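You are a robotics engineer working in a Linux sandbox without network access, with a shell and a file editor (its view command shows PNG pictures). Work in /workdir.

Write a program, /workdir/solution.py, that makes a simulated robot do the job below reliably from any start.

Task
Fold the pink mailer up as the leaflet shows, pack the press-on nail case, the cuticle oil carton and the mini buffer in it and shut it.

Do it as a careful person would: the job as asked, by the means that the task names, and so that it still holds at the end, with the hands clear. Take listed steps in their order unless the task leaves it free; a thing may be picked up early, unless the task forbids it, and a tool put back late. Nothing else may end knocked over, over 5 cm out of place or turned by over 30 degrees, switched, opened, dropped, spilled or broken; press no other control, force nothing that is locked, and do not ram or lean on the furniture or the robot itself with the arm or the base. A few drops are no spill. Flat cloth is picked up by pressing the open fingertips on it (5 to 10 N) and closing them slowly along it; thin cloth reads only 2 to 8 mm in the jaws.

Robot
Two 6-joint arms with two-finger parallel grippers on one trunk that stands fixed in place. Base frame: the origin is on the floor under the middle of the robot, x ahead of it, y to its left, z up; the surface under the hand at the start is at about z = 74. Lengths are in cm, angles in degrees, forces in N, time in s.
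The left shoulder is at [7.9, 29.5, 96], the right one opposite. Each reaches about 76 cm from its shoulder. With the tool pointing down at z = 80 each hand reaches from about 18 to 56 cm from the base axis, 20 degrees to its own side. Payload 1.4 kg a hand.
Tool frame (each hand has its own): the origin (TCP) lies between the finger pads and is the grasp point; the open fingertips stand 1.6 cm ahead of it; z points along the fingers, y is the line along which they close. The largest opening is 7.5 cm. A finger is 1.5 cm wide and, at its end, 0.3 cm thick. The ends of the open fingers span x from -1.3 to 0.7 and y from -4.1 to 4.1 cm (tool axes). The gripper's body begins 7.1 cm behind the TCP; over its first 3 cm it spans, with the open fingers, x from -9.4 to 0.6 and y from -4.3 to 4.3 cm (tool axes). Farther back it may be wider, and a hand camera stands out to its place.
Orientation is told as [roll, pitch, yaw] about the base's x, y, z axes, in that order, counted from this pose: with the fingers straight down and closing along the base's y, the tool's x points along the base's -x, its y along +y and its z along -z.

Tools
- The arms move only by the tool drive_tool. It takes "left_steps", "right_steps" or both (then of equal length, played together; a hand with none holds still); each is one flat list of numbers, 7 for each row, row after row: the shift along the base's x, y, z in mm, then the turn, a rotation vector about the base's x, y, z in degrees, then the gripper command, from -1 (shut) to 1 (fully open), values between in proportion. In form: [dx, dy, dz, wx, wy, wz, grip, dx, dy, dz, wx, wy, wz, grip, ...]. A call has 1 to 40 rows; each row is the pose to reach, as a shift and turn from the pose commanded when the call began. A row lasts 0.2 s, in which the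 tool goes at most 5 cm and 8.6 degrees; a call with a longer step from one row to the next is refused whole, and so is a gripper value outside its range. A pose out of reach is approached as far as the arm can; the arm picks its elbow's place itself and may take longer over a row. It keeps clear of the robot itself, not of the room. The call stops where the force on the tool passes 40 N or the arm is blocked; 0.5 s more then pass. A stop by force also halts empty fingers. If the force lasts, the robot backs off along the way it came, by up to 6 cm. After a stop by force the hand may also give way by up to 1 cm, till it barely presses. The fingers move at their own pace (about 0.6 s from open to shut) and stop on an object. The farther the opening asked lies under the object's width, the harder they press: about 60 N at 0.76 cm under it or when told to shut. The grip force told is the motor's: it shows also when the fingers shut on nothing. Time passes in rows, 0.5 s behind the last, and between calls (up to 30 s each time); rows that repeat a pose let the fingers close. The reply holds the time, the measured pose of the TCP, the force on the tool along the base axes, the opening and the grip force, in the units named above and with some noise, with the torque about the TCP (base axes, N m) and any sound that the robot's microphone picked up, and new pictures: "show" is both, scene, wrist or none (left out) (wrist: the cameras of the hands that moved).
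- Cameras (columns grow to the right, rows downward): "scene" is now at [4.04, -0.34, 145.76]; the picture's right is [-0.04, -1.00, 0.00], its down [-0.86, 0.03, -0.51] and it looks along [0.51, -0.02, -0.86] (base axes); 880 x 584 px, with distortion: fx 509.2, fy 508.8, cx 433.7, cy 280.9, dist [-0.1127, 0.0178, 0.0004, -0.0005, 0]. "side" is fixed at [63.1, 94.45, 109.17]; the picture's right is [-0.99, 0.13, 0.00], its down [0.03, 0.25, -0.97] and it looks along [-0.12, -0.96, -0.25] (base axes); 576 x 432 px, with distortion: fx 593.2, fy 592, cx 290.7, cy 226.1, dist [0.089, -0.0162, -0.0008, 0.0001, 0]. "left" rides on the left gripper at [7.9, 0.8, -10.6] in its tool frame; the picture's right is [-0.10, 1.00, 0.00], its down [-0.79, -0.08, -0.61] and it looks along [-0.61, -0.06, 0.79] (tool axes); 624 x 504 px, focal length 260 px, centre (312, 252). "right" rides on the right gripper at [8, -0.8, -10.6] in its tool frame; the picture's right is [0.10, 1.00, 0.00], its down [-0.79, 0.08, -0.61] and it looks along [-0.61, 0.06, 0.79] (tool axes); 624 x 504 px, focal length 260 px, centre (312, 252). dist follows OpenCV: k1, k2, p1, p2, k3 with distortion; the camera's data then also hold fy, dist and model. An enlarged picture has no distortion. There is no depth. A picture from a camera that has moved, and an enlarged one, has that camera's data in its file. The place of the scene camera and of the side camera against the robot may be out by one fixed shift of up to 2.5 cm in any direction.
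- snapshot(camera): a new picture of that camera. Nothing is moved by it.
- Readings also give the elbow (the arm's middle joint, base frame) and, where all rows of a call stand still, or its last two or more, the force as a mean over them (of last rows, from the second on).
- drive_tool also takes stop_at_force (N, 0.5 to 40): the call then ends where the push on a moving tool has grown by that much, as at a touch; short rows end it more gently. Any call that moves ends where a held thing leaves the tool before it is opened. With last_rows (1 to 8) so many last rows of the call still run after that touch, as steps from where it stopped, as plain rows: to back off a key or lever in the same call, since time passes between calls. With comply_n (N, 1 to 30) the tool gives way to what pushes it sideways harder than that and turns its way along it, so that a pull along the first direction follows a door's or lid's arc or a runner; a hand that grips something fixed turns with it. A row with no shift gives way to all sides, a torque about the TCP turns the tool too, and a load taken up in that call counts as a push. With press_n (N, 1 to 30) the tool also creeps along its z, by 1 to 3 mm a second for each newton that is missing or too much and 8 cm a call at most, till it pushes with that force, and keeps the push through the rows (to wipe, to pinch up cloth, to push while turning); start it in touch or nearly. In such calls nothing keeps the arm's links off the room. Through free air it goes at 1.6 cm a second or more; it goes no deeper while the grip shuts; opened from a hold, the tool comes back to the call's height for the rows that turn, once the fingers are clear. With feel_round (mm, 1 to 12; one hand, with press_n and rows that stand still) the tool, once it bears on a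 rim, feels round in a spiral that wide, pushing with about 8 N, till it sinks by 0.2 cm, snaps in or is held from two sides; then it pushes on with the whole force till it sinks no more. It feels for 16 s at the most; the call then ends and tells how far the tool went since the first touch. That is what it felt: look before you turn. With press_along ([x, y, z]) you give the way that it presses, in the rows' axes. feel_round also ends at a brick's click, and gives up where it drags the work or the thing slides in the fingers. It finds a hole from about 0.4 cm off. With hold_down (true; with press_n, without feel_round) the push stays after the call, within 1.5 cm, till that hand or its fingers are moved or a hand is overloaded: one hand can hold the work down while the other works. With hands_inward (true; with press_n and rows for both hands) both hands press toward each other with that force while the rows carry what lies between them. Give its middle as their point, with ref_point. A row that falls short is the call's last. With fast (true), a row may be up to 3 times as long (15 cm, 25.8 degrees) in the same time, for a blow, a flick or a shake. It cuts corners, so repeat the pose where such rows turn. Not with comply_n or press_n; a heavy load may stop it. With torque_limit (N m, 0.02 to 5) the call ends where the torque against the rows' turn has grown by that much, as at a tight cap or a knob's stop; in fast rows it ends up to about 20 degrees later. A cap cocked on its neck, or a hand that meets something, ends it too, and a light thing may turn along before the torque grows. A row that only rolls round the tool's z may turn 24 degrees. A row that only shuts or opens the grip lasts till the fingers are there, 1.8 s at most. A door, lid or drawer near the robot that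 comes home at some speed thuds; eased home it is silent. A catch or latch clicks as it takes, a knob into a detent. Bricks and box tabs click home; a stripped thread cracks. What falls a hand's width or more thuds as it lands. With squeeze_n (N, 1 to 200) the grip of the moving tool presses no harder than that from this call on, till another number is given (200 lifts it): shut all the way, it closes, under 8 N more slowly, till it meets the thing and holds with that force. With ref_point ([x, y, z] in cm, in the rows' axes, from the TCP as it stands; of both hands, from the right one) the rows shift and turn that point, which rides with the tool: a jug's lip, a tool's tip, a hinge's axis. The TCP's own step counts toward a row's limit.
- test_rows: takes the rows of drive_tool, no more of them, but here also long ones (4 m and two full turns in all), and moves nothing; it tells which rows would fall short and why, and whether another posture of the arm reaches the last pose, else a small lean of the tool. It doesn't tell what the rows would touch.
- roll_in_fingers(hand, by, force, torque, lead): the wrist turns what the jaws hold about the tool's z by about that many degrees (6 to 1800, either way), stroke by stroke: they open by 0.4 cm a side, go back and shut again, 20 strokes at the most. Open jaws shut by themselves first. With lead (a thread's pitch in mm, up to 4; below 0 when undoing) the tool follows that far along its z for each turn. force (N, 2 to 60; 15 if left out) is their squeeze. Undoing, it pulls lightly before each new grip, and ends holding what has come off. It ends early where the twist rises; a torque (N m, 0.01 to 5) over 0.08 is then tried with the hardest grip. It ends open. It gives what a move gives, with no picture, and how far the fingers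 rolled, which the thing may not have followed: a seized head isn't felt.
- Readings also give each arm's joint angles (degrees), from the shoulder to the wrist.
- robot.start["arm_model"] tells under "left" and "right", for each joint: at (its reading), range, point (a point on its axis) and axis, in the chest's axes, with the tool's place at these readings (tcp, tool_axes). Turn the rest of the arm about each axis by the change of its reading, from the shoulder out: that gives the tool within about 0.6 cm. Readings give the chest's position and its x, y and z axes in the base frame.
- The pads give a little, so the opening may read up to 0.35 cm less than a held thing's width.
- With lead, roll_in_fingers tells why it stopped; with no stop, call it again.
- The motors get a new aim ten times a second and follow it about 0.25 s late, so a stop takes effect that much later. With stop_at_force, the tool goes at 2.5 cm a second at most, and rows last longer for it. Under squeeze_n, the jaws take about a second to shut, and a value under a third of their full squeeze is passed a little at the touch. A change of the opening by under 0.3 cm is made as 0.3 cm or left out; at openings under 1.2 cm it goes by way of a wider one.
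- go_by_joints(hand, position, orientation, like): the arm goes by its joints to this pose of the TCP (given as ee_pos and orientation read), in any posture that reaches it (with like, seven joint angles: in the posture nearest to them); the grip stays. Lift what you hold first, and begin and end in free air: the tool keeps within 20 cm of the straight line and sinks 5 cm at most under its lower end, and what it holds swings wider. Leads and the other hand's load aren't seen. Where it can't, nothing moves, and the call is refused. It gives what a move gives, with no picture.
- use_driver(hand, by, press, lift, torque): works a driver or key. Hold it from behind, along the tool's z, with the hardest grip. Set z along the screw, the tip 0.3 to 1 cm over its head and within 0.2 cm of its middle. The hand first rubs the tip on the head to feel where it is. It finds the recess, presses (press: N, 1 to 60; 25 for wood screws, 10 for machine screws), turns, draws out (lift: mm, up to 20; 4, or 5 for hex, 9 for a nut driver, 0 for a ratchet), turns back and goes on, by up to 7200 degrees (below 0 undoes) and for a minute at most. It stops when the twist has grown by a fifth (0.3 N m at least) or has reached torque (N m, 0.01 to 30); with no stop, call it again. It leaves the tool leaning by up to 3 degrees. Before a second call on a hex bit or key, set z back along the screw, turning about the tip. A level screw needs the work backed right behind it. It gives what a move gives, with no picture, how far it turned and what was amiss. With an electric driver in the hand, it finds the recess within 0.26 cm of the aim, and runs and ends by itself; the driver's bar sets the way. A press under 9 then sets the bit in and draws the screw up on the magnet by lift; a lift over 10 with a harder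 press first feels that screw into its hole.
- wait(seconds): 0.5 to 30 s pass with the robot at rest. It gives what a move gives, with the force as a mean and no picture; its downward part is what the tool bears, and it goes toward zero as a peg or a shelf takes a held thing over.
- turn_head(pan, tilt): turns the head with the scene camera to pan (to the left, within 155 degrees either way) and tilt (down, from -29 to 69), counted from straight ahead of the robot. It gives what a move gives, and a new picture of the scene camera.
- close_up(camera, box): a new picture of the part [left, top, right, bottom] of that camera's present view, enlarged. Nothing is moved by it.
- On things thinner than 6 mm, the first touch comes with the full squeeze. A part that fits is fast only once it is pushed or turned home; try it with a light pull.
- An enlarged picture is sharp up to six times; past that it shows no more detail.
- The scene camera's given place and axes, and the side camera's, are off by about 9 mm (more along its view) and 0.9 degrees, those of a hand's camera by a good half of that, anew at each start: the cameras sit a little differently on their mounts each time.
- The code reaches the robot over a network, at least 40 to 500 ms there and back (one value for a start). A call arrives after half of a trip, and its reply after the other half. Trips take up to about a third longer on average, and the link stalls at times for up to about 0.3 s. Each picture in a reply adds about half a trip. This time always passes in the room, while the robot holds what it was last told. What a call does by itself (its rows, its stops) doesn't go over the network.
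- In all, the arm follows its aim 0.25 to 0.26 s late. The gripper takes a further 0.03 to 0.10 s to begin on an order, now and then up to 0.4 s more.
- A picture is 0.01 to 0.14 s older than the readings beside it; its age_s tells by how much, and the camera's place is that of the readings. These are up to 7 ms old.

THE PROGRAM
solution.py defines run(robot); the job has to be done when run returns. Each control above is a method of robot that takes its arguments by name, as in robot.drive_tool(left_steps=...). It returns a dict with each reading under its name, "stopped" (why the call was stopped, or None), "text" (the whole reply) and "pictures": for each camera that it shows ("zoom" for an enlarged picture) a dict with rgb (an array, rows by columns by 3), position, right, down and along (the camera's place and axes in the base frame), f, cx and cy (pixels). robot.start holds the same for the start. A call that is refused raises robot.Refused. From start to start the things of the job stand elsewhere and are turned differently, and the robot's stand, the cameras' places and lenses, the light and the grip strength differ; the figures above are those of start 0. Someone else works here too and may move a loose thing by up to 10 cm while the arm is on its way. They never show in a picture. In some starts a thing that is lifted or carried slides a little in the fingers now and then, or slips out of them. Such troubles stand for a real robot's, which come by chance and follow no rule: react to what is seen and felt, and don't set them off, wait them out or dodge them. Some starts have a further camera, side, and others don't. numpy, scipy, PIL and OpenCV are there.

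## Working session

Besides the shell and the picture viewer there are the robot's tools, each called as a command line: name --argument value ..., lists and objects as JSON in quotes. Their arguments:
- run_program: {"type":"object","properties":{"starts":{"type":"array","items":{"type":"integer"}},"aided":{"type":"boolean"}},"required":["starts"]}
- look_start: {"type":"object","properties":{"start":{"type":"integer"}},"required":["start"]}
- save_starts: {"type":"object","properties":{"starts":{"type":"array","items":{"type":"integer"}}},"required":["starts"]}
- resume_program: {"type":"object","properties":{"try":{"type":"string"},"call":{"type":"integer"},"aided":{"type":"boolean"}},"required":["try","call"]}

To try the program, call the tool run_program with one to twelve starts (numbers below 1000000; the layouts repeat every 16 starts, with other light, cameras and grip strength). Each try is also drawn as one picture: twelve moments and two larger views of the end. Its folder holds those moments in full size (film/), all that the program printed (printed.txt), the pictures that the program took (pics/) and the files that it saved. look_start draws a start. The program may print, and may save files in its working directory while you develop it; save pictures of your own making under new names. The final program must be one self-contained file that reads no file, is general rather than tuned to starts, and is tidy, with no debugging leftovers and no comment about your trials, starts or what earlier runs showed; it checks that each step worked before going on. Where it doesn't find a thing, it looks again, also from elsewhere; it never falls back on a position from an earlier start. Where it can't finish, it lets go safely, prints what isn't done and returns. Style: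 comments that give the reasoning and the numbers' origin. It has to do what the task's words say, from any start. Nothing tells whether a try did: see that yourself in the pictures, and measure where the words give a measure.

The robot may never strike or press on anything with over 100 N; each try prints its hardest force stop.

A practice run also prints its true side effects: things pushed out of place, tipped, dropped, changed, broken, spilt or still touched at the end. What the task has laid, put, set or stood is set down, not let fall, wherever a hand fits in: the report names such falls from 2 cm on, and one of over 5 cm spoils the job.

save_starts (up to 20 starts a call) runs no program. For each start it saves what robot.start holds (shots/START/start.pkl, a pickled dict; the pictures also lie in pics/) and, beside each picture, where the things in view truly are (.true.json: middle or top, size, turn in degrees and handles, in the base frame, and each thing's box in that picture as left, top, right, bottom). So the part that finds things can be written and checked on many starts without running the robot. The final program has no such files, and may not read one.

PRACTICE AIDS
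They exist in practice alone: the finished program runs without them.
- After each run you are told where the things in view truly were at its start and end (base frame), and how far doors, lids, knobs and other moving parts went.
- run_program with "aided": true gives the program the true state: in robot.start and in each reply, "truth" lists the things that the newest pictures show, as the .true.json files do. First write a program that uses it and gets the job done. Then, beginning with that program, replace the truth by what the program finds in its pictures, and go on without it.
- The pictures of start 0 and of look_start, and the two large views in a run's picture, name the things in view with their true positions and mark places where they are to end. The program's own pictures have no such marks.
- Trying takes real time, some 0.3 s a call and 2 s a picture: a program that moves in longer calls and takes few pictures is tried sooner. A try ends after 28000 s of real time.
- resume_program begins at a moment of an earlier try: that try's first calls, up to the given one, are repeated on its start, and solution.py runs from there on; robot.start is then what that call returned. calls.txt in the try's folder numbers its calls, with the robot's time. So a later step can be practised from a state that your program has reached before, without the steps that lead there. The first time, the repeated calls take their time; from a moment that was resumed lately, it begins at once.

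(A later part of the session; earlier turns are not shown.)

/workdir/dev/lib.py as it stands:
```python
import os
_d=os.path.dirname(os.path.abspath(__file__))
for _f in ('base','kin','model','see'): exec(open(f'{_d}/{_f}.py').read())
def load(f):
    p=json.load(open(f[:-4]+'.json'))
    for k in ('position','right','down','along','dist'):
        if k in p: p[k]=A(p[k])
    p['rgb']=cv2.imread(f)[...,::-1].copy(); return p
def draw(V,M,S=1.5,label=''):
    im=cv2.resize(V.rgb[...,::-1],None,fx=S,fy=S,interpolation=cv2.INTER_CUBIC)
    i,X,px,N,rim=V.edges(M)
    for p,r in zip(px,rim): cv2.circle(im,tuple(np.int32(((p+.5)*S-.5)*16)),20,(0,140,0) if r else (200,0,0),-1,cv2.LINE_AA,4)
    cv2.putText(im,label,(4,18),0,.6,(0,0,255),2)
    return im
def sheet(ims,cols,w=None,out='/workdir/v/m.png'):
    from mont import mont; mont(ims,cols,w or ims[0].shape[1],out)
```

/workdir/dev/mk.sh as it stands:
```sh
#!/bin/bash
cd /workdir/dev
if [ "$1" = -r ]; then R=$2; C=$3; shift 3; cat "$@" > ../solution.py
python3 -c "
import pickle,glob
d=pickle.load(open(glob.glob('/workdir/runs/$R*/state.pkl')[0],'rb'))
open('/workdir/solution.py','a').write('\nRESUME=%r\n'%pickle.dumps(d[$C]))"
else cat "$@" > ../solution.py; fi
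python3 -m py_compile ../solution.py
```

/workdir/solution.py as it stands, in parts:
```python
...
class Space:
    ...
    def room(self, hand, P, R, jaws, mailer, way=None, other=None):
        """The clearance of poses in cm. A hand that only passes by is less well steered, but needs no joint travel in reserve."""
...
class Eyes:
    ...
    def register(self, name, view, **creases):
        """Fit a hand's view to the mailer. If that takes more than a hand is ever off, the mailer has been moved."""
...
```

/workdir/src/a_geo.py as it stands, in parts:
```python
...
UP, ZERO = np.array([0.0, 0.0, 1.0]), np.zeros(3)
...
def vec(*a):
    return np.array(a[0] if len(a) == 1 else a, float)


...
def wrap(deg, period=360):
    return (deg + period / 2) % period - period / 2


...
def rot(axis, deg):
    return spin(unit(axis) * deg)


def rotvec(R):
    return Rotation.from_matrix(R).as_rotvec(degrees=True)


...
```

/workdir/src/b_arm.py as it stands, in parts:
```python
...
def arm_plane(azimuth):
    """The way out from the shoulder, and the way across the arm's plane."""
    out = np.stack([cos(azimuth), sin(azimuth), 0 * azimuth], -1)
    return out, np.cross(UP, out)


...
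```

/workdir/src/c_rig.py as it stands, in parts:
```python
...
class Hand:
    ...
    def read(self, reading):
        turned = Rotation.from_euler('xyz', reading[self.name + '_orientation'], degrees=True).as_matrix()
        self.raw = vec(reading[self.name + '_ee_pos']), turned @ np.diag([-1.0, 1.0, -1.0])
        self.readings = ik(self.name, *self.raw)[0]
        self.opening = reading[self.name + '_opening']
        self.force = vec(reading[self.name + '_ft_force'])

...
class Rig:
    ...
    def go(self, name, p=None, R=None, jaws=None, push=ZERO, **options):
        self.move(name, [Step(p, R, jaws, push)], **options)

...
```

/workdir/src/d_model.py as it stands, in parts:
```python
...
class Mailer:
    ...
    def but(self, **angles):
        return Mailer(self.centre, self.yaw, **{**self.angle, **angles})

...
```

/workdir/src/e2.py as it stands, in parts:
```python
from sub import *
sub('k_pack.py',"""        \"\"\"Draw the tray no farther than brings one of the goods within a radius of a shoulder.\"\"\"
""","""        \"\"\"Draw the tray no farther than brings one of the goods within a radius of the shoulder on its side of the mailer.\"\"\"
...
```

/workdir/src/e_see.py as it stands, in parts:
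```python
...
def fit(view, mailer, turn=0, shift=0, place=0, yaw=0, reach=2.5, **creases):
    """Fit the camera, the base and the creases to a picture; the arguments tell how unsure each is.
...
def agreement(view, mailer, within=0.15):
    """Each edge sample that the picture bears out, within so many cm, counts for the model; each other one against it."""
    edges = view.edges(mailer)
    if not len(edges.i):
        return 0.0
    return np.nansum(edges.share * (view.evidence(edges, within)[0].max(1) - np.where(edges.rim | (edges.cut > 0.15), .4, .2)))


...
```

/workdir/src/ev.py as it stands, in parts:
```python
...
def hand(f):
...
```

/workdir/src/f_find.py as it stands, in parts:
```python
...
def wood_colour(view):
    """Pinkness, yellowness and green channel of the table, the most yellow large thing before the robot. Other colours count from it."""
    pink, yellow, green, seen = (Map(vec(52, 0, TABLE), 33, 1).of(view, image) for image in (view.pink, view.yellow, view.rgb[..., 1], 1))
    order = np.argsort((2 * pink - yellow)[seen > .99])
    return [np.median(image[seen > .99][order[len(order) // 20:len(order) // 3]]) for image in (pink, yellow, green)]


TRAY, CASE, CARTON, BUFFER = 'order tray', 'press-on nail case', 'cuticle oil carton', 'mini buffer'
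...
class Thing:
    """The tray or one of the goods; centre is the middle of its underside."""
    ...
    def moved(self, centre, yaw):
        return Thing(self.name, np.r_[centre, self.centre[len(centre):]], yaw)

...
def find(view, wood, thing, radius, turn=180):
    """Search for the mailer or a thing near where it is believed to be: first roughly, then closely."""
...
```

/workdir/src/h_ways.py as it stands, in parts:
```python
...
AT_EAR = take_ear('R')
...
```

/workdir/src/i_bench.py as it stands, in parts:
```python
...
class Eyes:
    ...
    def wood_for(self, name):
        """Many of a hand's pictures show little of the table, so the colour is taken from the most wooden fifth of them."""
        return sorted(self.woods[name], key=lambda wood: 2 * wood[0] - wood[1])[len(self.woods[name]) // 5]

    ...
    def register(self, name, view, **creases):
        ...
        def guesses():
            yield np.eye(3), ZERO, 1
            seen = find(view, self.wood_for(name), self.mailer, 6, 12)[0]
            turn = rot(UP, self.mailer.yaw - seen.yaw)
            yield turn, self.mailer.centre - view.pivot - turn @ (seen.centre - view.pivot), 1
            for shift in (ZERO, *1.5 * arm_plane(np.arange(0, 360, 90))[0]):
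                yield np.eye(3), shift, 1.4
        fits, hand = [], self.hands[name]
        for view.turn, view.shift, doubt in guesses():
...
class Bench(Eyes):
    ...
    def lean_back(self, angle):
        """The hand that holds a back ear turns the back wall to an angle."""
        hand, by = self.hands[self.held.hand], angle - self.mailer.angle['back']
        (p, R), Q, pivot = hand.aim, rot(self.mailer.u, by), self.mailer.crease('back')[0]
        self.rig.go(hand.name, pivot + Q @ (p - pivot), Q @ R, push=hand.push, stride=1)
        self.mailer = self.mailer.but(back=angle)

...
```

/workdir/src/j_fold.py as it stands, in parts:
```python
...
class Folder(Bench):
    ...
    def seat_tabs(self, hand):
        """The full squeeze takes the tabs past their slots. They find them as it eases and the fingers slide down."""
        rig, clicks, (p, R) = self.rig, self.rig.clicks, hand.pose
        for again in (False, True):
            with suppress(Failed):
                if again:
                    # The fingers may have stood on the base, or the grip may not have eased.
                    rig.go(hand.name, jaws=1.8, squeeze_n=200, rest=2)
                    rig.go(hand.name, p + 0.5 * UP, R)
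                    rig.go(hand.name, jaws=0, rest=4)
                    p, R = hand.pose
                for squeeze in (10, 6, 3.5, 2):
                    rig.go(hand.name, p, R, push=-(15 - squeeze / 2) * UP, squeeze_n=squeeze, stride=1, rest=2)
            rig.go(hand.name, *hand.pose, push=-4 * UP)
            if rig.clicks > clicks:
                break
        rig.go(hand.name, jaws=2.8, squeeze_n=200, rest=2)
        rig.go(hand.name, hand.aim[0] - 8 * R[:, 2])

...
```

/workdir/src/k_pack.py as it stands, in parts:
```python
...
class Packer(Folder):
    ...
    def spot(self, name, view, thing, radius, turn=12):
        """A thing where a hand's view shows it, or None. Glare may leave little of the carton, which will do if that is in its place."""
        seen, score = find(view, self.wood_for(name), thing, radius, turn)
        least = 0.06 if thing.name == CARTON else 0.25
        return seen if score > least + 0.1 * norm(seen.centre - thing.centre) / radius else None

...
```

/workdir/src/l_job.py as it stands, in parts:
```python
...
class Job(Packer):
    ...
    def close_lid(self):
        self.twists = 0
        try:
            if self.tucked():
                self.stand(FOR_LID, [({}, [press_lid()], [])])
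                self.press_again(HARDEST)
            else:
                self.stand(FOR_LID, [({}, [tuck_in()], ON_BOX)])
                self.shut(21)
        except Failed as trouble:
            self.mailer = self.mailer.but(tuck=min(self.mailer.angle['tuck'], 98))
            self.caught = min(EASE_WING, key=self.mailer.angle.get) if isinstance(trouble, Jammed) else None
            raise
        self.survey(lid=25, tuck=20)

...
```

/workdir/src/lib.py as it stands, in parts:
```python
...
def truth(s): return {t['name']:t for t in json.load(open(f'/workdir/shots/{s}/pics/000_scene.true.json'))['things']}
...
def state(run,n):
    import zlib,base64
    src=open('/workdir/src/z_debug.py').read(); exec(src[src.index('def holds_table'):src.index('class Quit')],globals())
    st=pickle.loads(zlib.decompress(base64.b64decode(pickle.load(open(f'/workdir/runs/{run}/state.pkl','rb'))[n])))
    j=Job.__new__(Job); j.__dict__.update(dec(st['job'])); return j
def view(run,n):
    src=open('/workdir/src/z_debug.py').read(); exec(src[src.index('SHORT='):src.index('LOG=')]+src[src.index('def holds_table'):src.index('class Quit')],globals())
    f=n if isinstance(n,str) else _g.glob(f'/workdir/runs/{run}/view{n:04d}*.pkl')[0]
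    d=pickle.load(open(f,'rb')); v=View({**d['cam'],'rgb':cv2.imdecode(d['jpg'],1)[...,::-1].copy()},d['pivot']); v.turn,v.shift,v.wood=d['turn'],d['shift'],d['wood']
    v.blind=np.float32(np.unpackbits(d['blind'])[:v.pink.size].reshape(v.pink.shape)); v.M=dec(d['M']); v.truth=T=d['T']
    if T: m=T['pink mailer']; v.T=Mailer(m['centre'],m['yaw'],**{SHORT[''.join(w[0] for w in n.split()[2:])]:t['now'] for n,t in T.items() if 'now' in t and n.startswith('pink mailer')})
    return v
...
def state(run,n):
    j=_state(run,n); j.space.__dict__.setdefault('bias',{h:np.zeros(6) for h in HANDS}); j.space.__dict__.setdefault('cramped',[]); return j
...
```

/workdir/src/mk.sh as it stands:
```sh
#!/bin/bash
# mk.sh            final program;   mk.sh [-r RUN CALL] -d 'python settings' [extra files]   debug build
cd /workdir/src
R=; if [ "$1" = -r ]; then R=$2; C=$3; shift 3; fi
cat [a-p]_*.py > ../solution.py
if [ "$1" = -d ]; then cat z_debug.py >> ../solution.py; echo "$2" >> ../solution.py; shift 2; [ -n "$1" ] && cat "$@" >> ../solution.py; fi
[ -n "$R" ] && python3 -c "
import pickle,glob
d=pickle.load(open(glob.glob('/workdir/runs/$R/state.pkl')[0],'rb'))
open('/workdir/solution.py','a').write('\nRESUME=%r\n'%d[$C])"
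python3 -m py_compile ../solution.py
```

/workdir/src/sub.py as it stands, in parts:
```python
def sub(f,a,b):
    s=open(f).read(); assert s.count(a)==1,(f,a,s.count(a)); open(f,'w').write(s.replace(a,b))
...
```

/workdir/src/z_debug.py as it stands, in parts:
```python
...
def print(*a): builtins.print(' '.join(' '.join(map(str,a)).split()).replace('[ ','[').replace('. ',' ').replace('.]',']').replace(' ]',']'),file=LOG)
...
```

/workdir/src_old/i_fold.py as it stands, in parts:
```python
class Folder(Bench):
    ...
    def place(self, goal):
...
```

View /workdir/v/m.png

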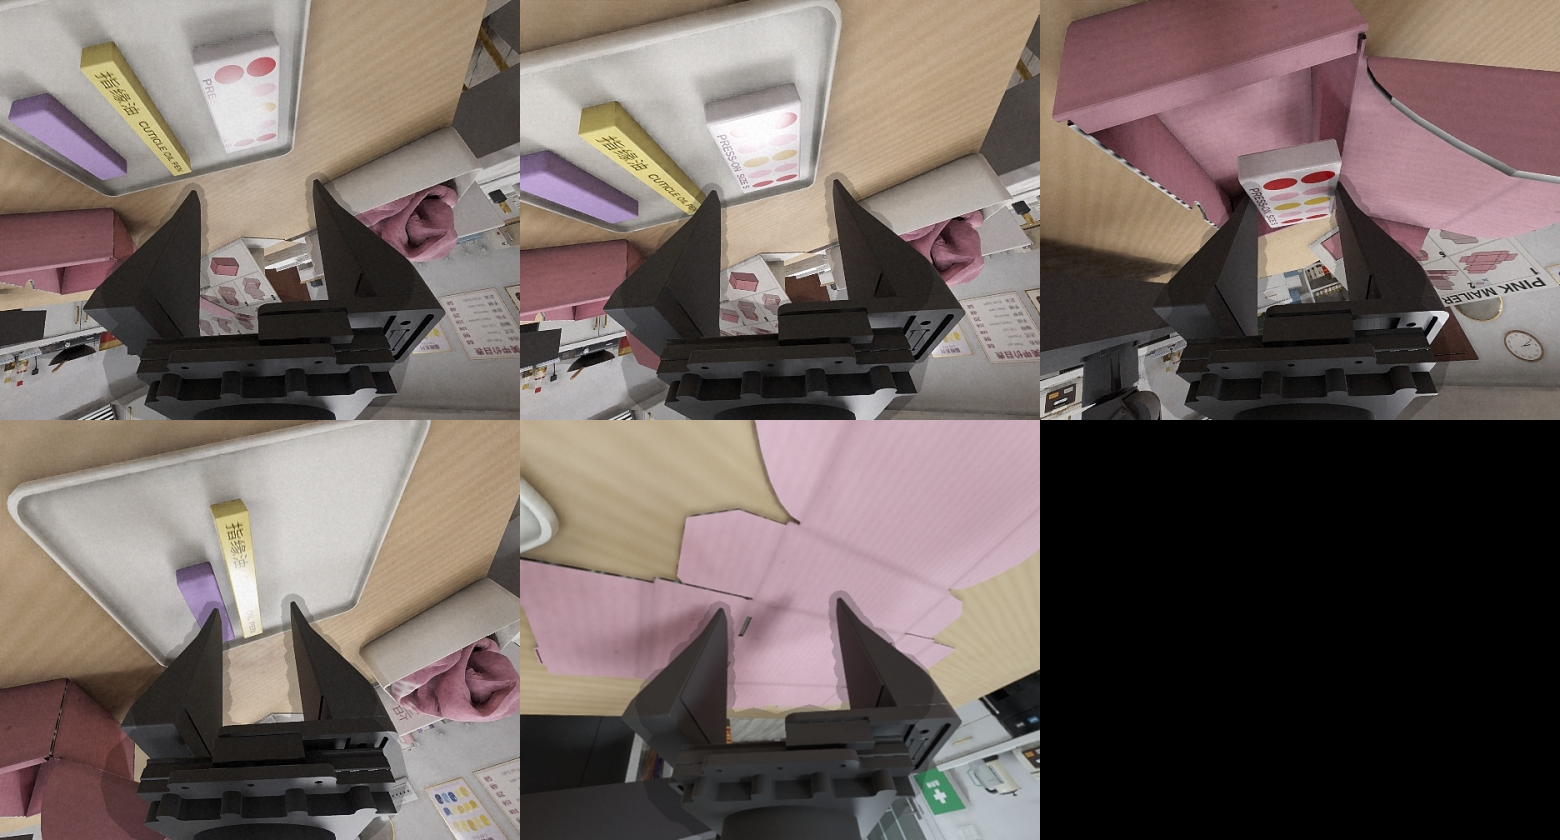

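```bash
cd /workdir/src; cat > t.py <<'E'
from lib import *
run='143_start113'
j=state(run,797)
for n in (767,769,815,817,827):
    v=view(run,n); T=v.truth[CASE]; t=Thing(CASE,vec(T['centre'])-0.8*UP,T['yaw'])
    print(n,T['centre'],T['yaw'],T['tilt'],'pivot',v.pivot)
    for y in (0,180):
        s,sc=find(v,None,t.moved(t.centre,t.yaw+y),2.5,12); print('   ',y,(s.centre-t.centre)@t.R,wrap(s.yaw-t.yaw,180),round(sc,2))
for n in (842,856,858):
    v=view(run,n); print(n,v.truth[BUFFER]['centre'],v.truth[CARTON]['centre'])
run='143_start116'
j=state(run,14); v=view(run,16); j.woods['left'].append(wood_colour(v)); print(j.woods)
seen=find(v,j.wood_for('left'),j.mailer,6,12); print(seen[0].pose-j.mailer.pose,seen[1])
turn = rot(UP, j.mailer.yaw - seen[0].yaw); v.turn,v.shift=turn, j.mailer.centre - v.pivot - turn @ (seen[0].centre - v.pivot)
m,f=fit(v,j.mailer,turn=2.5,shift=.7,reach=2.5); print(f,v.shift,rotvec(v.turn))
E
python3 t.py; grep "look l" ../runs/143_start116/log.txt | head -8 | cut -c1-100; cat e_see.py
```

```text
767 [62.8, 12.5, 75.2] -76.0 0 pivot [61.94 12.8  83.64]
    0 [-0.23  0.32  0.  ] 1.0 0.36
    180 [-0.34  1.12  0.  ] 0.0 0.33
769 [62.8, 12.5, 75.2] -76.0 0 pivot [62.1  13.02 79.74]
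    0 [-0.47 -0.24  0.  ] -3.0 0.25
    180 [2.68 0.41 0.  ] 0.0 0.33
815 [62.8, 12.5, 75.2] -76.0 0 pivot [62.   12.96 83.87]
    0 [-0.18  0.3   0.  ] 1.0 0.36
    180 [-0.27  0.99  0.  ] 0.0 0.32
817 [62.8, 12.5, 75.2] -76.0 0 pivot [61.94 12.73 79.88]
    0 [-0.57 -0.22  0.  ] -3.0 0.29
    180 [2.68 0.41 0.  ] -2.0 0.34
827 [39.4, -7.3, 82.4] -91.0 9 pivot [39.27 -5.96 84.02]
    0 [ 0.26 -0.6   0.  ] -12.0 0.31
    180 [0.39 0.86 0.  ] -4.0 0.26
842 [50.4, 9.5, 75.2] [55.8, 10.8, 75.2]
856 [50.4, 9.5, 75.2] [55.8, 10.8, 75.2]
858 [53.3, 8.6, 75.2] [55.8, 10.8, 75.2]
{'left': [[np.float32(-0.07375646), np.float32(0.21755423), np.float32(204.52344)], [np.float32(0.010160118), np.float32(0.08106725), np.float32(173.17188)], [np.float32(0.017691817), np.float32(0.087630704), np.float32(166.75195)]], 'right': [[np.float32(-0.061900146), np.float32(0.33448875), np.float32(180.47656)]]}
[  0.32  -2.4  -11.  ] 0.2913218927832674
0.24745761989698462 [-2.55  3.8  -0.52] [1.75 1.91 6.7 ]
5 look l by0.0 [-0 0 0][0 0 -0] d[-2.8 0.8]-0
16 look l by0.0 [-0 0 0][0 0 0] wingL~-8/0 d[-2.8 0.8]-0
47 look l by3.5 [1.2 3 -1.3][7 4 1] d[0.1 0.9]0
119 look l by0.6 [0.4 1.7 -1.3][6 5 1] d[0 0.1]0
121 look l by0.2 [0.2 1.7 -1.2][6 5 1] d[0 0.1]0
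130 look l by0.4 [0.8 0.7 -2.1][4 6 1] wingL~20/20 d[-0 0.1]-0
147 look l by0.4 [0.9 1.1 -2.9][5 6 2] wingL~36/35 d[-0 0]-0
181 look l by1.0 [1.7 2.6 -2.1][7 2 -0] wingL~98/91 d[-0.2 -0.4]1
# ---------------------------------------------------------------- seeing the mailer

def edge_samples(pitch=0.7):
    """Points along the blank's cut edges and creases: panel's number, place, direction, and the way that a cut faces."""
    rows = []
    for k, (name, (parent, crease, out, outline)) in enumerate(PANELS.items()):
        for a, b in zip(vec(outline), np.roll(outline, -1, 0)):
            def along(point, way):
                return abs((a - point) @ way) + abs((b - point) @ way) < 0.02
            if not any(child[0] == name and along(*child[1:3]) for child in PANELS.values()):
                n, facing = max(1, round(norm(b - a) / pitch)), unit(b - a)[::-1] * (-1, 1)
                facing *= 0 if parent and along(crease, out) else np.sign((a - np.mean(outline, 0)) @ facing)
                rows += [(k, *(a + (b - a) * (i + .5) / n), *unit(b - a), *facing) for i in range(n)]
    return vec(rows)


def carried_by(name):
    return {name}.union(*[carried_by(child) for child, panel in PANELS.items() if panel[0] == name])


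SAMPLES = edge_samples()
MOVES_WITH = {name: np.isin(SAMPLES[:, 0], [list(PANELS).index(n) for n in carried_by(name)]) for name in PANELS}


def card_depth(mailer, eye, X):
    """Where the rays from the eye through X first meet card, as a share of the way to X (inf: nowhere)."""
    first = np.full(len(X), np.inf)
    for name, (N, offset) in SIDES.items():
        R, t = mailer.frame(name)
        start, rays = (eye - t) @ R, (X - eye) @ R
        k = (np.sign(start[2]) * CARD / 2 - start[2]) / (rays[:, 2] + 1e-9)
        hit = (k > 0) & ((start[:2] + k[:, None] * rays[:, :2]) @ N > offset).all(1)
        first = np.where(hit, np.minimum(first, k), first)
    return first


def colours(rgb, blur=0.9):
    """Pinkness, yellowness and lightness. As logarithms they change by a mere constant with light and colour cast."""
    r, g, b = np.moveaxis(np.log(cv2.GaussianBlur(rgb.astype(np.float32), (0, 0), blur) + 12), -1, 0)
    return r + b - 2 * g, r - b, (r + g + b) / 3


# The model's edges as a camera sees them: number of the sample, place, pixel, normal in the picture (off the card),
# whether it is on the outline, how wide its cut face looks in cm, and its share where several lie on one spot.
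Edges = namedtuple('Edges', 'i X px N rim cut share')


class View:
    """A picture made ready for fitting. turn (about the pivot) and shift put its camera's place right."""

    def __init__(self, picture, pivot=None, balls=()):
        self.given, self.rgb = picture, picture['rgb']
        self.pivot = picture['position'] if pivot is None else pivot
        self.turn, self.shift = np.eye(3), np.zeros(3)
        self.pink, self.yellow, self.light = colours(self.rgb)
        self.red, self.blind = (self.pink + self.yellow) / 2, np.zeros_like(self.pink)
        ring = np.outer(cos(np.arange(0, 360, 30)), picture['right']) + np.outer(sin(np.arange(0, 360, 30)), picture['down'])
        for X, r in balls:
            ray = X - picture['position']
            if ray @ picture['along'] > max(0.45 * norm(ray), r):
                cv2.fillConvexPoly(self.blind, np.int32(project(picture, X + 1.15 * r * ring)), 1)

    @property
    def camera(self):
        return {**self.given, 'position': self.pivot + self.turn @ (self.given['position'] - self.pivot) + self.shift,
                **{k: self.turn @ self.given[k] for k in ('right', 'down', 'along')}}

    def scale(self, X):
        """Pixels to the centimetre."""
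        cam = self.camera
        return cam['f'] / np.median((X - cam['position']) @ cam['along'])

    def keep_to(self, window):
        """Paint over all that is not seen through a window, in the colour that prevails there. Gives that colour."""
        seen = cv2.fillConvexPoly(0 * self.blind, cv2.convexHull(np.int32(project(self.camera, window))), 1) > self.blind
        images = self.pink, self.yellow, self.red, self.blind
        usual = vec([np.median(image[seen]) if seen.any() else 0 for image in images])
        for image, value in zip(images, usual):
            image[~seen] = value
        return usual[:2]

    def edges(self, mailer):
        cam = self.camera
        eye, (X, T, out) = cam['position'], np.zeros((3, len(SAMPLES), 3))
        for k, name in enumerate(PANELS):
            (R, t), i = mailer.frame(name), SAMPLES[:, 0] == k
            X[i] = t + SAMPLES[i, 1:3] @ R[:, :2].T + R[:, 2] * np.sign((eye - t) @ R[:, 2]) * CARD / 2
            T[i], out[i] = SAMPLES[i, 3:5] @ R[:, :2].T, SAMPLES[i, 5:7] @ R[:, :2].T
        px = project(cam, X)
        i = np.flatnonzero((unit(X - eye) @ cam['along'] > 0.45) & (px > 4).all(1) & (px + 5 < self.pink.shape[::-1]).all(1))
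        X, T, px, cut = X[i], T[i], px[i], CARD * dot(out[i], unit(eye - X[i])).clip(0)
        side = unit(np.cross(X - eye, T))
        here, one, other = card_depth(mailer, eye, np.r_[X, X + side * .45, X - side * .45]).reshape(3, -1)
        seen = (here > 1 - 0.35 / norm(X - eye)) & (np.isfinite(np.minimum(one, other)) | (cut > 0.2))
        side *= np.where(np.isinf(one) == np.isinf(other), np.sign(dot(side, out[i]) + 1e-9), np.where(np.isinf(one), 1, -1))[:, None]
        N = unit((project(cam, X + T * .1) - px)[:, ::-1] * (-1, 1))
        N *= np.sign(dot(project(cam, X + side * .1) - px, N))[:, None]
        rays = unit(X - eye)[seen]
        crowd = np.maximum(1 - np.sqrt(np.abs(2 - 2 * rays @ rays.T)) * norm(X - eye)[seen] / 0.5, 0).sum(0)
        return Edges(*(a[seen] for a in (i, X, px, N, np.isinf(one) != np.isinf(other), cut)), 1 / crowd)

    def evidence(self, edges, reach):
        """How much like each edge the picture looks (0 to 1; nan: hidden) up to reach cm beside it, and the pixels to a step."""
        scale, (px, N, cut) = self.scale(edges.X), (a[:, None] for a in (edges.px, edges.N, edges.cut))
        step = max(0.6, 0.06 * scale)
        n, k = int(reach * scale / step) + 1, round(max(0.27 * scale, 3) / step)
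        offsets = np.arange(-n - k, n + k + 1)[:, None] * step

        def profile(image, by=0.0, slides=(-.7, 0, .7), border=cv2.BORDER_REPLICATE):
            lines = [px + N * (offsets + by) + N[..., ::-1] * (-s * k * step, s * k * step) for s in slides]
            return np.mean([cv2.remap(image, np.float32(m), None, cv2.INTER_LINEAR, borderMode=border, borderValue=1) for m in lines], 0)

        def change(values, by):
            return values[:, k - by:len(offsets) - k - by] - values[:, k + by:len(offsets) - k + by]

        def likeness(strength):
            return strength.clip(0) ** 2 / (1 + strength ** 2)
        pink, light, red = profile(self.pink), profile(self.light), profile(self.red, cut[..., None] * scale / 2)
        # The outline is where the pink ends; an edge in front of other card is a step or a dark line in the lightness.
        furrow = (light[:, :-2 * k] + light[:, 2 * k:]) / 2 - light[:, k:-k]
        line = np.maximum(np.abs(change(light, 1)) / .16, furrow / .08) * (np.abs(change(pink, k)) < .25)
        border = np.where(edges.rim[:, None], likeness(change(pink, k // 2) / .09), 0.6 * likeness(line))
        # A cut face is white and black, and so less red than card or wood on either side.
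        band, trust = likeness((np.minimum(red[:, :-2 * k], red[:, 2 * k:]) - red[:, k:-k]) / np.where(edges.rim[:, None], .03, .05)), np.clip(cut * scale - 1, 0, 1)
        both = border + trust * np.where(edges.rim[:, None], .3, .8) * (band - border)
        return np.where(profile(self.blind, 0, (0,), cv2.BORDER_CONSTANT)[:, k:-k] < .01, both, np.nan), step


def best_offsets(J, likeness, share, prior, wide, rng):
    """The changes z (in units of their spread) that bring the edges, which move by J z, onto what looks like them."""
    n, rows, z = likeness.shape[1] // 2, np.arange(len(J)), np.zeros(J.shape[1])
    cover = np.eye(len(z))
    for blur in (6, 5, 4, 3, 2.5, 2) if wide else ():
        soft = cv2.GaussianBlur(cv2.dilate(np.float32(likeness), np.ones((1, int(blur) * 2 - 1))), (31, 1), blur / 1.5)
        soft, Z = np.pad(soft, ((0, 0), (1, 1)), constant_values=.1), rng.multivariate_normal(z, cover, 1500)
        score = soft[rows, np.clip(np.rint(Z @ J.T) + n + 1, 0, 2 * n + 2).astype(int)] @ share - 1.5 * dot(Z + prior, Z + prior)
        best = Z[np.argsort(-score)[:60]]
        z, cover = best.mean(0), np.cov(best.T) * 1.3 + 1e-4 * np.eye(len(z))
    offsets = np.arange(-n, n + 1)
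    for width in np.geomspace(min(6, n / 2.5), 1.5, 8):
        near = np.exp(-.5 * ((offsets - (J @ z)[:, None]) / width) ** 2)
        pull = near * likeness ** 2
        aim = pull @ offsets / (pull.sum(1) + 1e-9)
        weight = share * pull.sum(1) / (pull.sum(1) + 0.05 * near.sum(1) + 1e-9) / (4 * max(width, 2) ** 2)
        H = J.T @ (J * weight[:, None]) + np.eye(len(z))
        z = np.linalg.solve(H, J.T @ (weight * aim) - prior)
    return z


def fit(view, mailer, turn=0, shift=0, place=0, yaw=0, reach=2.5, **creases):
    """Fit the camera, the base and the creases to a picture; the arguments tell how unsure each is.

    Gives the mailer, and the share of its outline that was found.
    """
    spread = vec([turn] * 3 + [shift] * 3 + [place] * 2 + [yaw] + list(creases.values())) + 1e-3
    total, rng = 0 * spread, np.random.default_rng(0)
    for search in (reach, 1.0, 0.4):
        i, X, px, N, rim, _, share = edges = view.edges(mailer)
        if len(i) < 12:
            return mailer, 0.0
        cam, (likeness, step) = view.camera, view.evidence(edges, search)
        G = np.stack([dot(project(cam, X + e * .05) - px, N) / .05 for e in np.eye(3)], 1) / step

        def about(point):
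            return np.radians(np.cross(X - point, G))
        J = [-about(view.pivot + view.shift), -G, G[:, :2], about(mailer.centre)[:, 2:]]
        for name in creases:
            point, out, up = mailer.crease(name)
            J.append((about(point) @ np.cross(out, up) * MOVES_WITH[name][i])[:, None])
        J = np.hstack(J) * spread
        z = best_offsets(J, np.nan_to_num(likeness, nan=.1), share, total / spread, search > 1.5, rng)
        d = z * spread
        total += d
        view.turn, view.shift = spin(d[:3]) @ view.turn, view.shift + d[3:6]
        mailer = mailer.moved(mailer.centre[:2] + d[6:8], mailer.yaw + d[8])
        mailer = mailer.but(**{name: mailer.angle[name] + a for name, a in zip(creases, d[9:])})
    n = likeness.shape[1] // 2
    found = likeness[np.arange(len(i)), np.clip(np.rint(J @ z) + n, 0, 2 * n).astype(int)][rim]
    return mailer, share[rim] @ (found > .4) / max(share[rim] @ np.isfinite(found), 10)


def agreement(view, mailer, within=0.15):
    """Each edge sample that the picture bears out, within so many cm, counts for the model; each other one against it."""
    edges = view.edges(mailer)
    if not len(edges.i):
        return 0.0
    return np.nansum(edges.share * (view.evidence(edges, within)[0].max(1) - np.where(edges.rim | (edges.cut > 0.15), .4, .2)))


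def likely_angles(mailer, name, spread, step):
    low, high = {'lid': (-90, 92), 'win': (-15, 125), 'tuc': (-15, 172), 'fea': (-45, 115), 'bea': (-45, 115)}.get(name[:3], (0, 96))
    return np.unique(np.clip(mailer.angle[name] + np.arange(-4 * spread, 4 * spread + 1, step), low, high))


def with_angles(mailer, angles):
    """The two creases of a side wall's narrow top bend alike."""
    return mailer.but(**{twin: angle for name, angle in angles for twin in (name, name.replace('inner', 'top'))})


def scan(views, mailer, **creases):
    """Try one or two creases at all angles that they may have, for a bend that failed leaves them far from the expected ones."""
    def merit(state):
        return (sum(agreement(view, state, 0.15 * len(creases) ** 2) for view in views)
                - sum(abs(state.angle[name] - mailer.angle[name]) / spread for name, spread in creases.items()))
    choices = product(*(likely_angles(mailer, name, spread, 4 * len(creases)) for name, spread in creases.items()))
    return max((with_angles(mailer, zip(creases, choice)) for choice in choices), key=merit)


def doubts(mailer, spread, **creases):
    """How unsure the creases are: some by name, and all that are neither flat nor held square, for these shift in handling."""
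    return {**{name: spread for name, angle in mailer.angle.items() if angle % 90 and not name.startswith('top')}, **creases}


def refine(views, mailer, others, **creases):
    """Scan the creases: first those in doubt that hang on each other together, then each by itself, the others with their own spread."""
    for pair in (('back', 'lid'), ('lid', 'tuck'), ('outerL', 'innerL'), ('outerR', 'innerR')):
        if all(name in creases for name in pair):
            mailer = scan(views, mailer, **{name: creases[name] for name in pair})
            mailer = fit(views[-1], mailer, reach=1, **dict.fromkeys(pair, 5))[0]
    for name, spread in doubts(mailer, others, **creases).items():
        if name in creases or name not in ('back', 'lid'):
            mailer = scan(views, mailer, **{name: spread})
    return mailer


def mount_error(picture, p, R, opening):
    """The shift of a hand's camera (tool axes) that puts the open fingertips where it shows them; None if unclear."""
    tips, found = p + vec([(0.6, s * (opening / 2 + .15), TIP) for s in (-1, 1)]) @ R.T, []
    red = cv2.GaussianBlur(picture['rgb'][..., 0].astype(np.float32), (0, 0), 0.7)
    for x, y in np.int32(project(picture, tips)):
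        window = red[y - 30:y + 45, x - 30:x + 30]
        ground, finger = np.median(window[:8]), np.percentile(window, 5)
        dark = cv2.morphologyEx(np.uint8(window < .55 * finger + .45 * ground), cv2.MORPH_OPEN, np.ones((3, 3)))
        n, labels = cv2.connectedComponents(dark)
        rows, columns = np.nonzero(labels == 1 + np.argmax(np.bincount(labels[-1], minlength=n + 1)[1:]))
        if ground < 1.7 * finger + 10 or len(rows) < 100 or rows.min() < 3 or (rows <= rows.min() + 3).sum() > 45:
            return None
        found.append((x - 30 + columns[rows <= rows.min() + 2].mean(), y - 30.5 + rows.min()))
    best = least_squares(lambda d: (project({**picture, 'position': picture['position'] + R @ d}, tips) - found).ravel(), np.zeros(3))
    return best.x if np.abs(best.fun).max() < 2.5 and norm(best.x) < 2 else None
```

```bash
cd /workdir/src; cat > t.py <<'E'
from lib import *
import glob,re
run='143_start116'
j=state(run,14); v=view(run,16); M=j.mailer.but(wingL=0)
for r,doubt in ((0,1),(0,1.4),(0,2),(1.5,1.4),(3,1.4),(3,2)):
  for shift in (r*arm_plane(np.arange(0,360,90)+45*(r>2))[0] if r else [ZERO]):
    t=time.time(); v.turn,v.shift=np.eye(3),shift
    m,f=fit(v,M,turn=2.5*doubt,shift=.7*doubt,reach=2.5*doubt); print(r,doubt,round(f,2),round(agreement(v,m),1),v.shift,rotvec(v.turn).round(),round(time.time()-t,1))
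neg=[]
for d in sorted(glob.glob('/workdir/runs/143_*')):
    L=open(d+'/log.txt').read(); a,b=L.split('pack the cuticle',1)
    n0=int(re.findall(r'(\d+) look_at True',a)[-1]); v=view(d.split('/')[-1],n0); T=v.truth[CASE]; t=Thing(CASE,vec(T['centre'])-0.8*UP,T['yaw'])
    o=[round(find(v,None,t,2,12)[1],2),'|']
    for n in re.findall(r'(\d+) look_at',b)[:2]: o.append(round(find(view(d.split('/')[-1],int(n)),None,t,2,12)[1],2))
    print(d[-3:],*o,end=' ;  ')
E
python3 t.py
```

```text
0 1 0.21 -56.4 [-1.03  0.35  0.38] [6. 2. 2.] 0.1
0 1.4 0.26 -43.8 [-1.83  0.94  0.21] [ 6.  1. -0.] 0.1
0 2 0.28 -39.4 [-2.06  1.45 -0.14] [ 6.  2. -0.] 0.1
1.5 1.4 0.12 -67.2 [0.75 0.65 0.45] [ 5.  3. -1.] 0.1
1.5 1.4 0.38 -34.2 [-1.94  2.53  0.93] [ 7. -1. -0.] 0.1
1.5 1.4 0.27 -41.7 [-2.06  0.7  -0.28] [ 7.  2. -1.] 0.1
1.5 1.4 0.19 -54.6 [-1.63 -1.63  0.26] [ 7.  1. -1.] 0.1
3 1.4 0.18 -59.9 [ 2.35  2.75 -0.24] [ 5.  6. -2.] 0.1
3 1.4 0.87 14.0 [-2.86  3.31 -1.43] [ 6.  5. -0.] 0.1
3 1.4 0.2 -49.4 [-1.71 -1.86 -0.  ] [ 8.  1. -2.] 0.1
3 1.4 0.19 -39.5 [ 3.37 -2.11 -1.27] [ 1. -3.  2.] 0.1
3 2 0.22 -59.1 [0.82 2.65 0.56] [ 8.  5. -2.] 0.1
3 2 0.87 14.0 [-2.86  3.31 -1.44] [ 6.  5. -0.] 0.1
3 2 0.29 -42.9 [-2.01 -0.65 -0.69] [ 8.  3. -1.] 0.1
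3 2 0.18 -39.6 [ 3.4  -2.03 -1.14] [ 1. -3.  2.] 0.1
112 0.66 | 0.04 0.03 ;  113 0.29 | 0.04 0.03 ;  116 0.68 | 0.02 0.05 ;  117 0.66 | 0.02 0.01 ;  118 0.61 | 0.02 0.03 ;  119 0.37 | 0.03 0.03 ;  120 0.66 | 0.05 0.04 ;  122 0.64 | 0.02 0.08 ;  124 0.5 | 0.03 0.04 ;  125 0.69 | 0.03 0.03 ;  126 0.4 | 0.02 0.05 ;  127 0.72 | 0.04 0.05 ;  
```

```bash
cd /workdir/src; python3 - <<'E'
from sub import *
sub('i_bench.py',"""            for shift in (ZERO, *1.5 * arm_plane(np.arange(0, 360, 90))[0]):
                yield np.eye(3), shift, 1.4
""","""            # At its first look a hand is off by all of its own error and of the head's.
            ring = arm_plane(np.arange(0, 360, 45))[0]
            for shift in [ZERO, *1.5 * ring[::2]] + [*3.5 * ring] * (not len(hand.fixes)):
                yield np.eye(3), shift, 1.4
""")
sub('k_pack.py','''Glare may leave little of the carton, which will do if that is in its place."""''','''Glare may leave little of the glossy ones, which will do if it is in its place."""''')
sub('k_pack.py',"least = 0.06 if thing.name == CARTON else 0.25","least = {CARTON: 0.06, CASE: 0.17}.get(thing.name, 0.25)")
sub('j_fold.py',"""                    # The fingers may have stood on the base, or the grip may not have eased.
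                    rig.go(hand.name, jaws=1.8, squeeze_n=200, rest=2)
""","""                    # The fingers may have stood on the base, or the ear of the leaning back wall may have held the side wall up.
                    rig.go(hand.name, jaws=1.8, squeeze_n=200, rest=2)
                    if self.held and self.held.way is AT_EAR:
                        self.lean_back(91)
""")
E
cat a_geo.py b_arm.py; sed -n 236,268p h_ways.py
```

```text
import re
from collections import namedtuple
from contextlib import suppress
from functools import partial
from itertools import product

import cv2
import numpy as np
from scipy.optimize import least_squares
from scipy.sparse import csgraph, csr_matrix
from scipy.spatial.transform import Rotation

# ---------------------------------------------------------------- geometry (cm, degrees, N)

TABLE = 74.0
UP, ZERO = np.array([0.0, 0.0, 1.0]), np.zeros(3)
HANDS = ('left', 'right')
OTHER = {'left': 'right', 'right': 'left'}


def vec(*a):
    return np.array(a[0] if len(a) == 1 else a, float)


def norm(v):
    return np.linalg.norm(v, axis=-1)


def unit(v):
    return vec(v) / (norm(v)[..., None] + 1e-12)


def dot(a, b):
    return (a * b).sum(-1)


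def at_most(v, length):
    return v * min(1, length / (norm(v) + 1e-9))


def cos(deg):
    return np.cos(np.radians(deg))


def sin(deg):
    return np.sin(np.radians(deg))


def atan2(y, x):
    return np.degrees(np.arctan2(y, x))


def wrap(deg, period=360):
    return (deg + period / 2) % period - period / 2


def spin(w):
    """The rotation matrix of a rotation vector."""
    return Rotation.from_rotvec(w, degrees=True).as_matrix()


def rot(axis, deg):
    return spin(unit(axis) * deg)


def rotvec(R):
    return Rotation.from_matrix(R).as_rotvec(degrees=True)


def axes(z, x):
    """Tool axes with the fingers along z and the camera's side as near to x as can be."""
    z = unit(z)
    x = unit(x - z * dot(x, z)[..., None])
    return np.stack([x, np.cross(z, x), z], -1)


def box_gap(X, low, high):
    """How far points lie outside a box (below 0: inside)."""
    off = np.maximum(low - X, X - high)
    return norm(np.maximum(off, 0)) + np.minimum(off.max(-1), 0)


def project(cam, P):
    P = np.atleast_2d(P) - cam['position']
    depth = P @ cam['along']
    x, y = P @ cam['right'] / depth, P @ cam['down'] / depth
    if 'dist' in cam:
        k1, k2, p1, p2, k3 = cam['dist']
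        r = x * x + y * y
        k = 1 + k1 * r + k2 * r * r + k3 * r ** 3
        x, y = x * k + 2 * p1 * x * y + p2 * (r + 2 * x * x), y * k + p1 * (r + 2 * y * y) + 2 * p2 * x * y
    return np.stack([cam['f'] * x + cam['cx'], cam.get('fy', cam['f']) * y + cam['cy']], -1)


class Failed(Exception):
    """A step did not work; the text says which."""


class Jammed(Failed):
    """The lid would not go past the side walls."""


class Cramped(Failed):
    """The hands lack room where the mailer stands."""


class OutOfReach(Cramped):
    """The robot would not take a hand as far as it was asked."""


# ---------------------------------------------------------------- the arms

# Link lengths and joint ranges as robot.start['arm_model'] gives them; the left arm mirrors the right.
MIRROR = {'right': 1, 'left': -1}
FOOT = {'right': vec(6, -30, 96), 'left': vec(6, 30, 96)}
UPPER_ARM, FOREARM, FOREARM_BEND, WRIST = 26.4, 25.22, 13.76, 7.39
TCP_FROM_WRIST, CAMERA = vec(4.39, 0, 16.63), vec(8, 0, -10.6)
RANGES = vec([(-148, 173), (-88, 118), (2, 175), (-88, 88), (2, 178), (-118, 118)])
STIFFNESS = vec(75, 75, 78, 12, 13, 12)  # N m a radian: the joints' torque over their lag while the hand presses
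TIP = 1.6
WIDE = 7.5


def arm_plane(azimuth):
    """The way out from the shoulder, and the way across the arm's plane."""
    out = np.stack([cos(azimuth), sin(azimuth), 0 * azimuth], -1)
    return out, np.cross(UP, out)


def dipped(out, deg):
    return out * cos(deg)[..., None] - UP * sin(deg)[..., None]


def ik(hand, P, R, bias=0.0):
    """Joint angles for TCP poses, the degrees that their biased readings have left to the nearest limit, and shoulder, elbow and wrist joints."""
    wrist = P - R @ TCP_FROM_WRIST
    azimuth = atan2(wrist[..., 1] - FOOT[hand][1], wrist[..., 0] - FOOT[hand][0])
    out, across = arm_plane(azimuth)
    x, z = R[..., 0], R[..., 2]
    pitch = atan2(-z[..., 2], dot(z, out))
    swing = np.degrees(np.arcsin(np.clip(dot(z, across), -1, 1)))
    shoulder, knuckle = FOOT[hand] + 2 * out, wrist - WRIST * dipped(out, pitch)
    span = norm(knuckle - shoulder)

    def angle_between(a, b, opposite):
        return np.degrees(np.arccos(np.clip((a * a + b * b - opposite ** 2) / (2 * a * b), -1, 1)))
    q2 = 90 - atan2((knuckle - shoulder)[..., 2], dot(knuckle - shoulder, out)) - angle_between(UPPER_ARM, span, FOREARM)
    q3 = 180 - angle_between(UPPER_ARM, FOREARM, span) + FOREARM_BEND
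    x0, m = -dipped(out, pitch - 90), MIRROR[hand]
    q = np.stack([m * azimuth, q2, q3, pitch - q2 - q3 + 90, 90 - m * swing, m * atan2(dot(np.cross(x0, x), z), dot(x0, x))], -1)
    # A straight elbow is a limit too: a centimetre of reach left counts as 8 degrees.
    margin = np.minimum(np.minimum(q - bias - RANGES[:, 0], RANGES[:, 1] + bias - q).min(-1), 8 * (UPPER_ARM + FOREARM - span))
    return q, margin, (shoulder, shoulder + UPPER_ARM * dipped(out, q2 - 90), knuckle, wrist)


def fk(hand, q):
    m = MIRROR[hand]
    out, across = arm_plane(m * q[..., 0])
    forearm = q[..., 1] + q[..., 2] - 90
    pitch, swing, roll = forearm + q[..., 3], (m * (90 - q[..., 4]))[..., None], m * q[..., 5:]
    wrist = (FOOT[hand] + 2 * out + UPPER_ARM * dipped(out, q[..., 1] - 90)
             + FOREARM * dipped(out, forearm - FOREARM_BEND) + WRIST * dipped(out, pitch))
    z, x0 = dipped(out, pitch) * cos(swing) + across * sin(swing), -dipped(out, pitch - 90)
    R = axes(z, x0 * cos(roll) + np.cross(z, x0) * sin(roll))
    return wrist + R @ TCP_FROM_WRIST, R


def levers(hand, q):
    """How far the fingertips move for a turn of each joint, in metres a radian."""
    P, R = fk(hand, q[..., None, :] + 0.1 * np.eye(7, 6))
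    tips = P + TIP * R[..., 2]
    return (tips[..., :6, :] - tips[..., 6:, :]) / 100 / np.radians(0.1)


def slopes(hand, q):
    """The TCP's shift and turn for a degree of each joint."""
    P, R = fk(hand, q + 0.1 * np.eye(7, 6))
    return np.c_[P[:6] - P[6], rotvec(R[:6] @ R[6].T)].T / 0.1


def give(hand, q, push):
    """By how many degrees the joints yield when the fingertips push with a force."""
    return np.degrees(dot(levers(hand, q), push[..., None, :]) / STIFFNESS)


def compliance(hand, q):
    """By how many cm the fingertips lag behind their aim for each newton that they push with."""
    L = levers(hand, q)
    return 100 * L.T / STIFFNESS @ L + 0.01 * np.eye(3)


def hand_balls():
    """Balls that fill a hand, as the pictures show it: x, y, z, radius, and the side to which each opens."""
    # A finger is a plate that widens at 45 degrees away from the camera, toward its 'heel', and thickens to 2.4 cm.
    # Along its rim the balls lie so close that no card fits between them.
    plate = [(.4, 1.4), (.35, .6), (.25, -.35), (.15, -1.45), (0, -2.9), (-.4, -4.9),
             (-.45, 1.4), (-.95, .85), (-1.5, .2), (-2.15, -.55), (-2.85, -1.35), (-3.55, -2.3), (-4.6, -3.5), (-6.4, -4.7), (-8.6, -5.4),
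             (-1.7, -2.4), (-2.6, -4.4)]
    radii = np.interp([-z for _, z in plate], (-1.6, 1.2, 5.5), (.18, .38, 1.2))
    balls = [(x, s * r, z, r, s) for (x, z), r in zip(plate, radii) for s in (-1, 1)]
    fingers = len(balls)
    balls += [(x, y, -7.5, 1.4, 0) for x in (-.7, -3.3, -5.9, -8.5) for y in (-3, -1, 1, 3)]
    balls += [(-4.4, 0, z, 3, 0) for z in (-10.5, -13, -15.5, -18)]
    balls += [(8.5, 0, -12, 2.3, 0), (5, 0, -12.4, .9, 0), (3, 0, -12.4, .9, 0), (1, 0, -12.4, .9, 0)]
    return vec(balls), fingers


BALLS, FINGER_BALLS = hand_balls()


def body(hand, P, R, opening):
    """Middles and radii of balls that fill hand and arm, and the degrees left to the joints' limits."""
    _, margin, (shoulder, elbow, knuckle, wrist) = ik(hand, P, R)
    local = BALLS[:, :3] + (np.asarray(opening)[..., None] * BALLS[:, 4] / 2)[..., None] * vec(0, 1, 0)
    back = unit(np.cross(wrist - knuckle, np.cross(UP, wrist - FOOT[hand])))
    arm = [wrist + 5.5 * back, knuckle + 4 * back] + [knuckle + (elbow - knuckle) * k for k in np.linspace(0, 1, 6)]
    arm.append((shoulder + elbow) / 2)
    X = np.concatenate([P[..., None, :] + local @ np.swapaxes(R, -1, -2), np.stack(arm, -2)], -2)
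    return X, np.r_[BALLS[:, 3], 3.8, 3.4, 4.2, 4.2, 4.4, 4.6, 5, 5.5, 5.5], margin


def fingertip(R, opening, toward):
    """From the TCP to the end of the gripping face of the finger that is farther toward a direction."""
    return R[..., 2] * TIP + R[..., 1] * (np.sign(dot(R[..., 1], toward)) * opening / 2)[..., None]


def corner_drop(R):
    """How far the lower corner of a leaning finger's 1.2 cm wide end lies under its middle."""
    return 0.6 * np.abs(R[..., 2, 0])[..., None] * UP


    """A panel is pinched and taken through goals, each a few angles of the creases that it hangs on."""
    def steps(mailer, turn, spot):
        before, mailer = mailer, mailer.but(**{name: mailer.angle[name] + askew})
        p, R = pinch(mailer, name, turn, spot)
        yield Step(p - 5.5 * R[..., 2], R, 4.5 + abs(askew) / 10, ZERO, before)
        yield Step(p, R, 4.5 + abs(askew) / 10, ZERO, before)
        yield Step(p, R, 0, ZERO, mailer)
        for goal in goals:
            for k in (1 / 3, 1 / 2, 1):
                mailer = mailer.toward(goal, k)
                p, R = pinch(mailer, name, turn, spot)
                yield Step(p, R, 0, ZERO, mailer)
        yield Step(p - 5 * R[..., 2], R, 4.5, ZERO, mailer)
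    return Way(steps, in_plane(out, slants), spots, pinched=name)


def press_top(side, u, force, v=0, leans=(0, -15, 15, -30, 30)):
    """The level ends of shut fingers stand across the ridge of a finished side wall."""
    def steps(mailer, turn, spot):
        R = mailer.R @ turn
        p = mailer.on('base', spot, 6.3 + CARD / 2) - R[..., 2] * TIP + corner_drop(R)
        yield Step(p + 3 * UP, R, 0, ZERO, mailer)
        yield Step(p + UP, R, 0, ZERO, mailer)
        yield Step(p, R, 0, -force * UP, mailer)
    (R, cost), askew = turns((0, 1), leans, (0, -9, 9), (0, 180)), vec(0, -25, 25, -48, 48)
    turned = (spin(np.outer(askew, UP))[:, None] @ R).reshape(-1, 3, 3), np.add.outer(np.abs(askew) / 200, cost).ravel()
    return Way(steps, turned, [(SIGN[side] * u, v)], [layer + side for layer in ('outer', 'top', 'inner', 'fear', 'bear', 'wing')] + ['front'])


def astride(state, name, turn, spot, jaws, depth, gap=0.0, steep=0.0, push=(0, 0)):
    """Jaws astride the fold between the lid and one of its flaps, pushing along the lid and onto it.

    The outer fingertip is at a depth past the fold and a gap off the lid, and the fingers are steeper than the lid by an angle.
```

```bash
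cd /workdir/src; python3 - <<'E'
from sub import *
s=open('a_geo.py').read()
open('a_geo.py','w').write('''"""Fold the pink mailer as its leaflet shows, pack nail case, oil carton and buffer in it, and shut it.

The mailer is modelled as stiff panels on creases. That model is fitted to the pictures before and after every bend: the head's
camera tells where it stands, and a hand's camera tells where that hand is against it, which the soft joints' readings do not.
Creases spring back, so each is bent well past its goal. One hand holds the mailer while the other works, and it is slid about
the table to where both have room. A tray that is out of reach is drawn nearer, and pushed back afterwards.
"""
'''+s)
sub('a_geo.py','''    """The robot would not take a hand as far as it was asked."""
''','''    """The robot would not take a hand as far as it was asked."""


# A picture that shows nothing of what is sought leaves a fit without data, which numpy and OpenCV report in their own ways.
TROUBLES = Failed, ValueError, cv2.error
''')
sub('l_job.py',"""            except Failed as trouble:
                print(f'While""","""            except TROUBLES as trouble:
                print(f'While""")
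sub('l_job.py',"""        except Failed as trouble:
            print(f'Trying""","""        except TROUBLES as trouble:
            print(f'Trying""")
E
cat > t.py <<'E'
from lib import *
run='143_start116'
j=state(run,14); v=view(run,16); j.register('left',v); print(v.shift)
E
python3 t.py; ./mk.sh; wc ../solution.py; grep -n -i -E "truth|pickle|open\(|trial|\bstart [0-9]|debug|earlier|\bruns?\b" ../solution.py | cut -c1-170; awk 'length>155' ../solution.py | wc -l; head -c 600 ../runs/143_start116/calls.txt
```

```text
[-2.87  3.32 -1.45]
  2800  20197 152501 ../solution.py
461:    u runs to the right and v to the back, from the middle of the base.
842:    """A level square seen from above; rows run along x and columns along y."""
987:        # An edge of the table is a line that has nearly all the wood on one side and runs along it for 18 cm.
2774:        """Work at the first step that is not done, for a later look may show that an earlier one has failed."""
2799:def run(robot):
3
1 3.3 s drive_tool
2 6.7 s drive_tool
3 8.0 s turn_head
4 21.4 s drive_tool
5 21.6 s snapshot
6 23.9 s drive_tool
7 25.2 s drive_tool
8 26.6 s drive_tool
9 28.0 s drive_tool
10 30.3 s drive_tool
11 32.1 s drive_tool
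12 40.7 s drive_tool
13 40.9 s snapshot
14 42.6 s close_up
15 56.3 s drive_tool
16 56.6 s snapshot
17 58.8 s drive_tool
18 60.3 s drive_tool
19 61.7 s drive_tool
20 63.0 s drive_tool
21 65.4 s drive_tool
22 67.1 s drive_tool
23 75.7 s drive_tool
24 75.9 s snapshot
25 77.6 s close_up
26 92.4 s drive_tool
27 92.7 s snapshot
28 94.2 s drive_tool
29 96.3 s drive_tool
30 97.5 s drive_to
```

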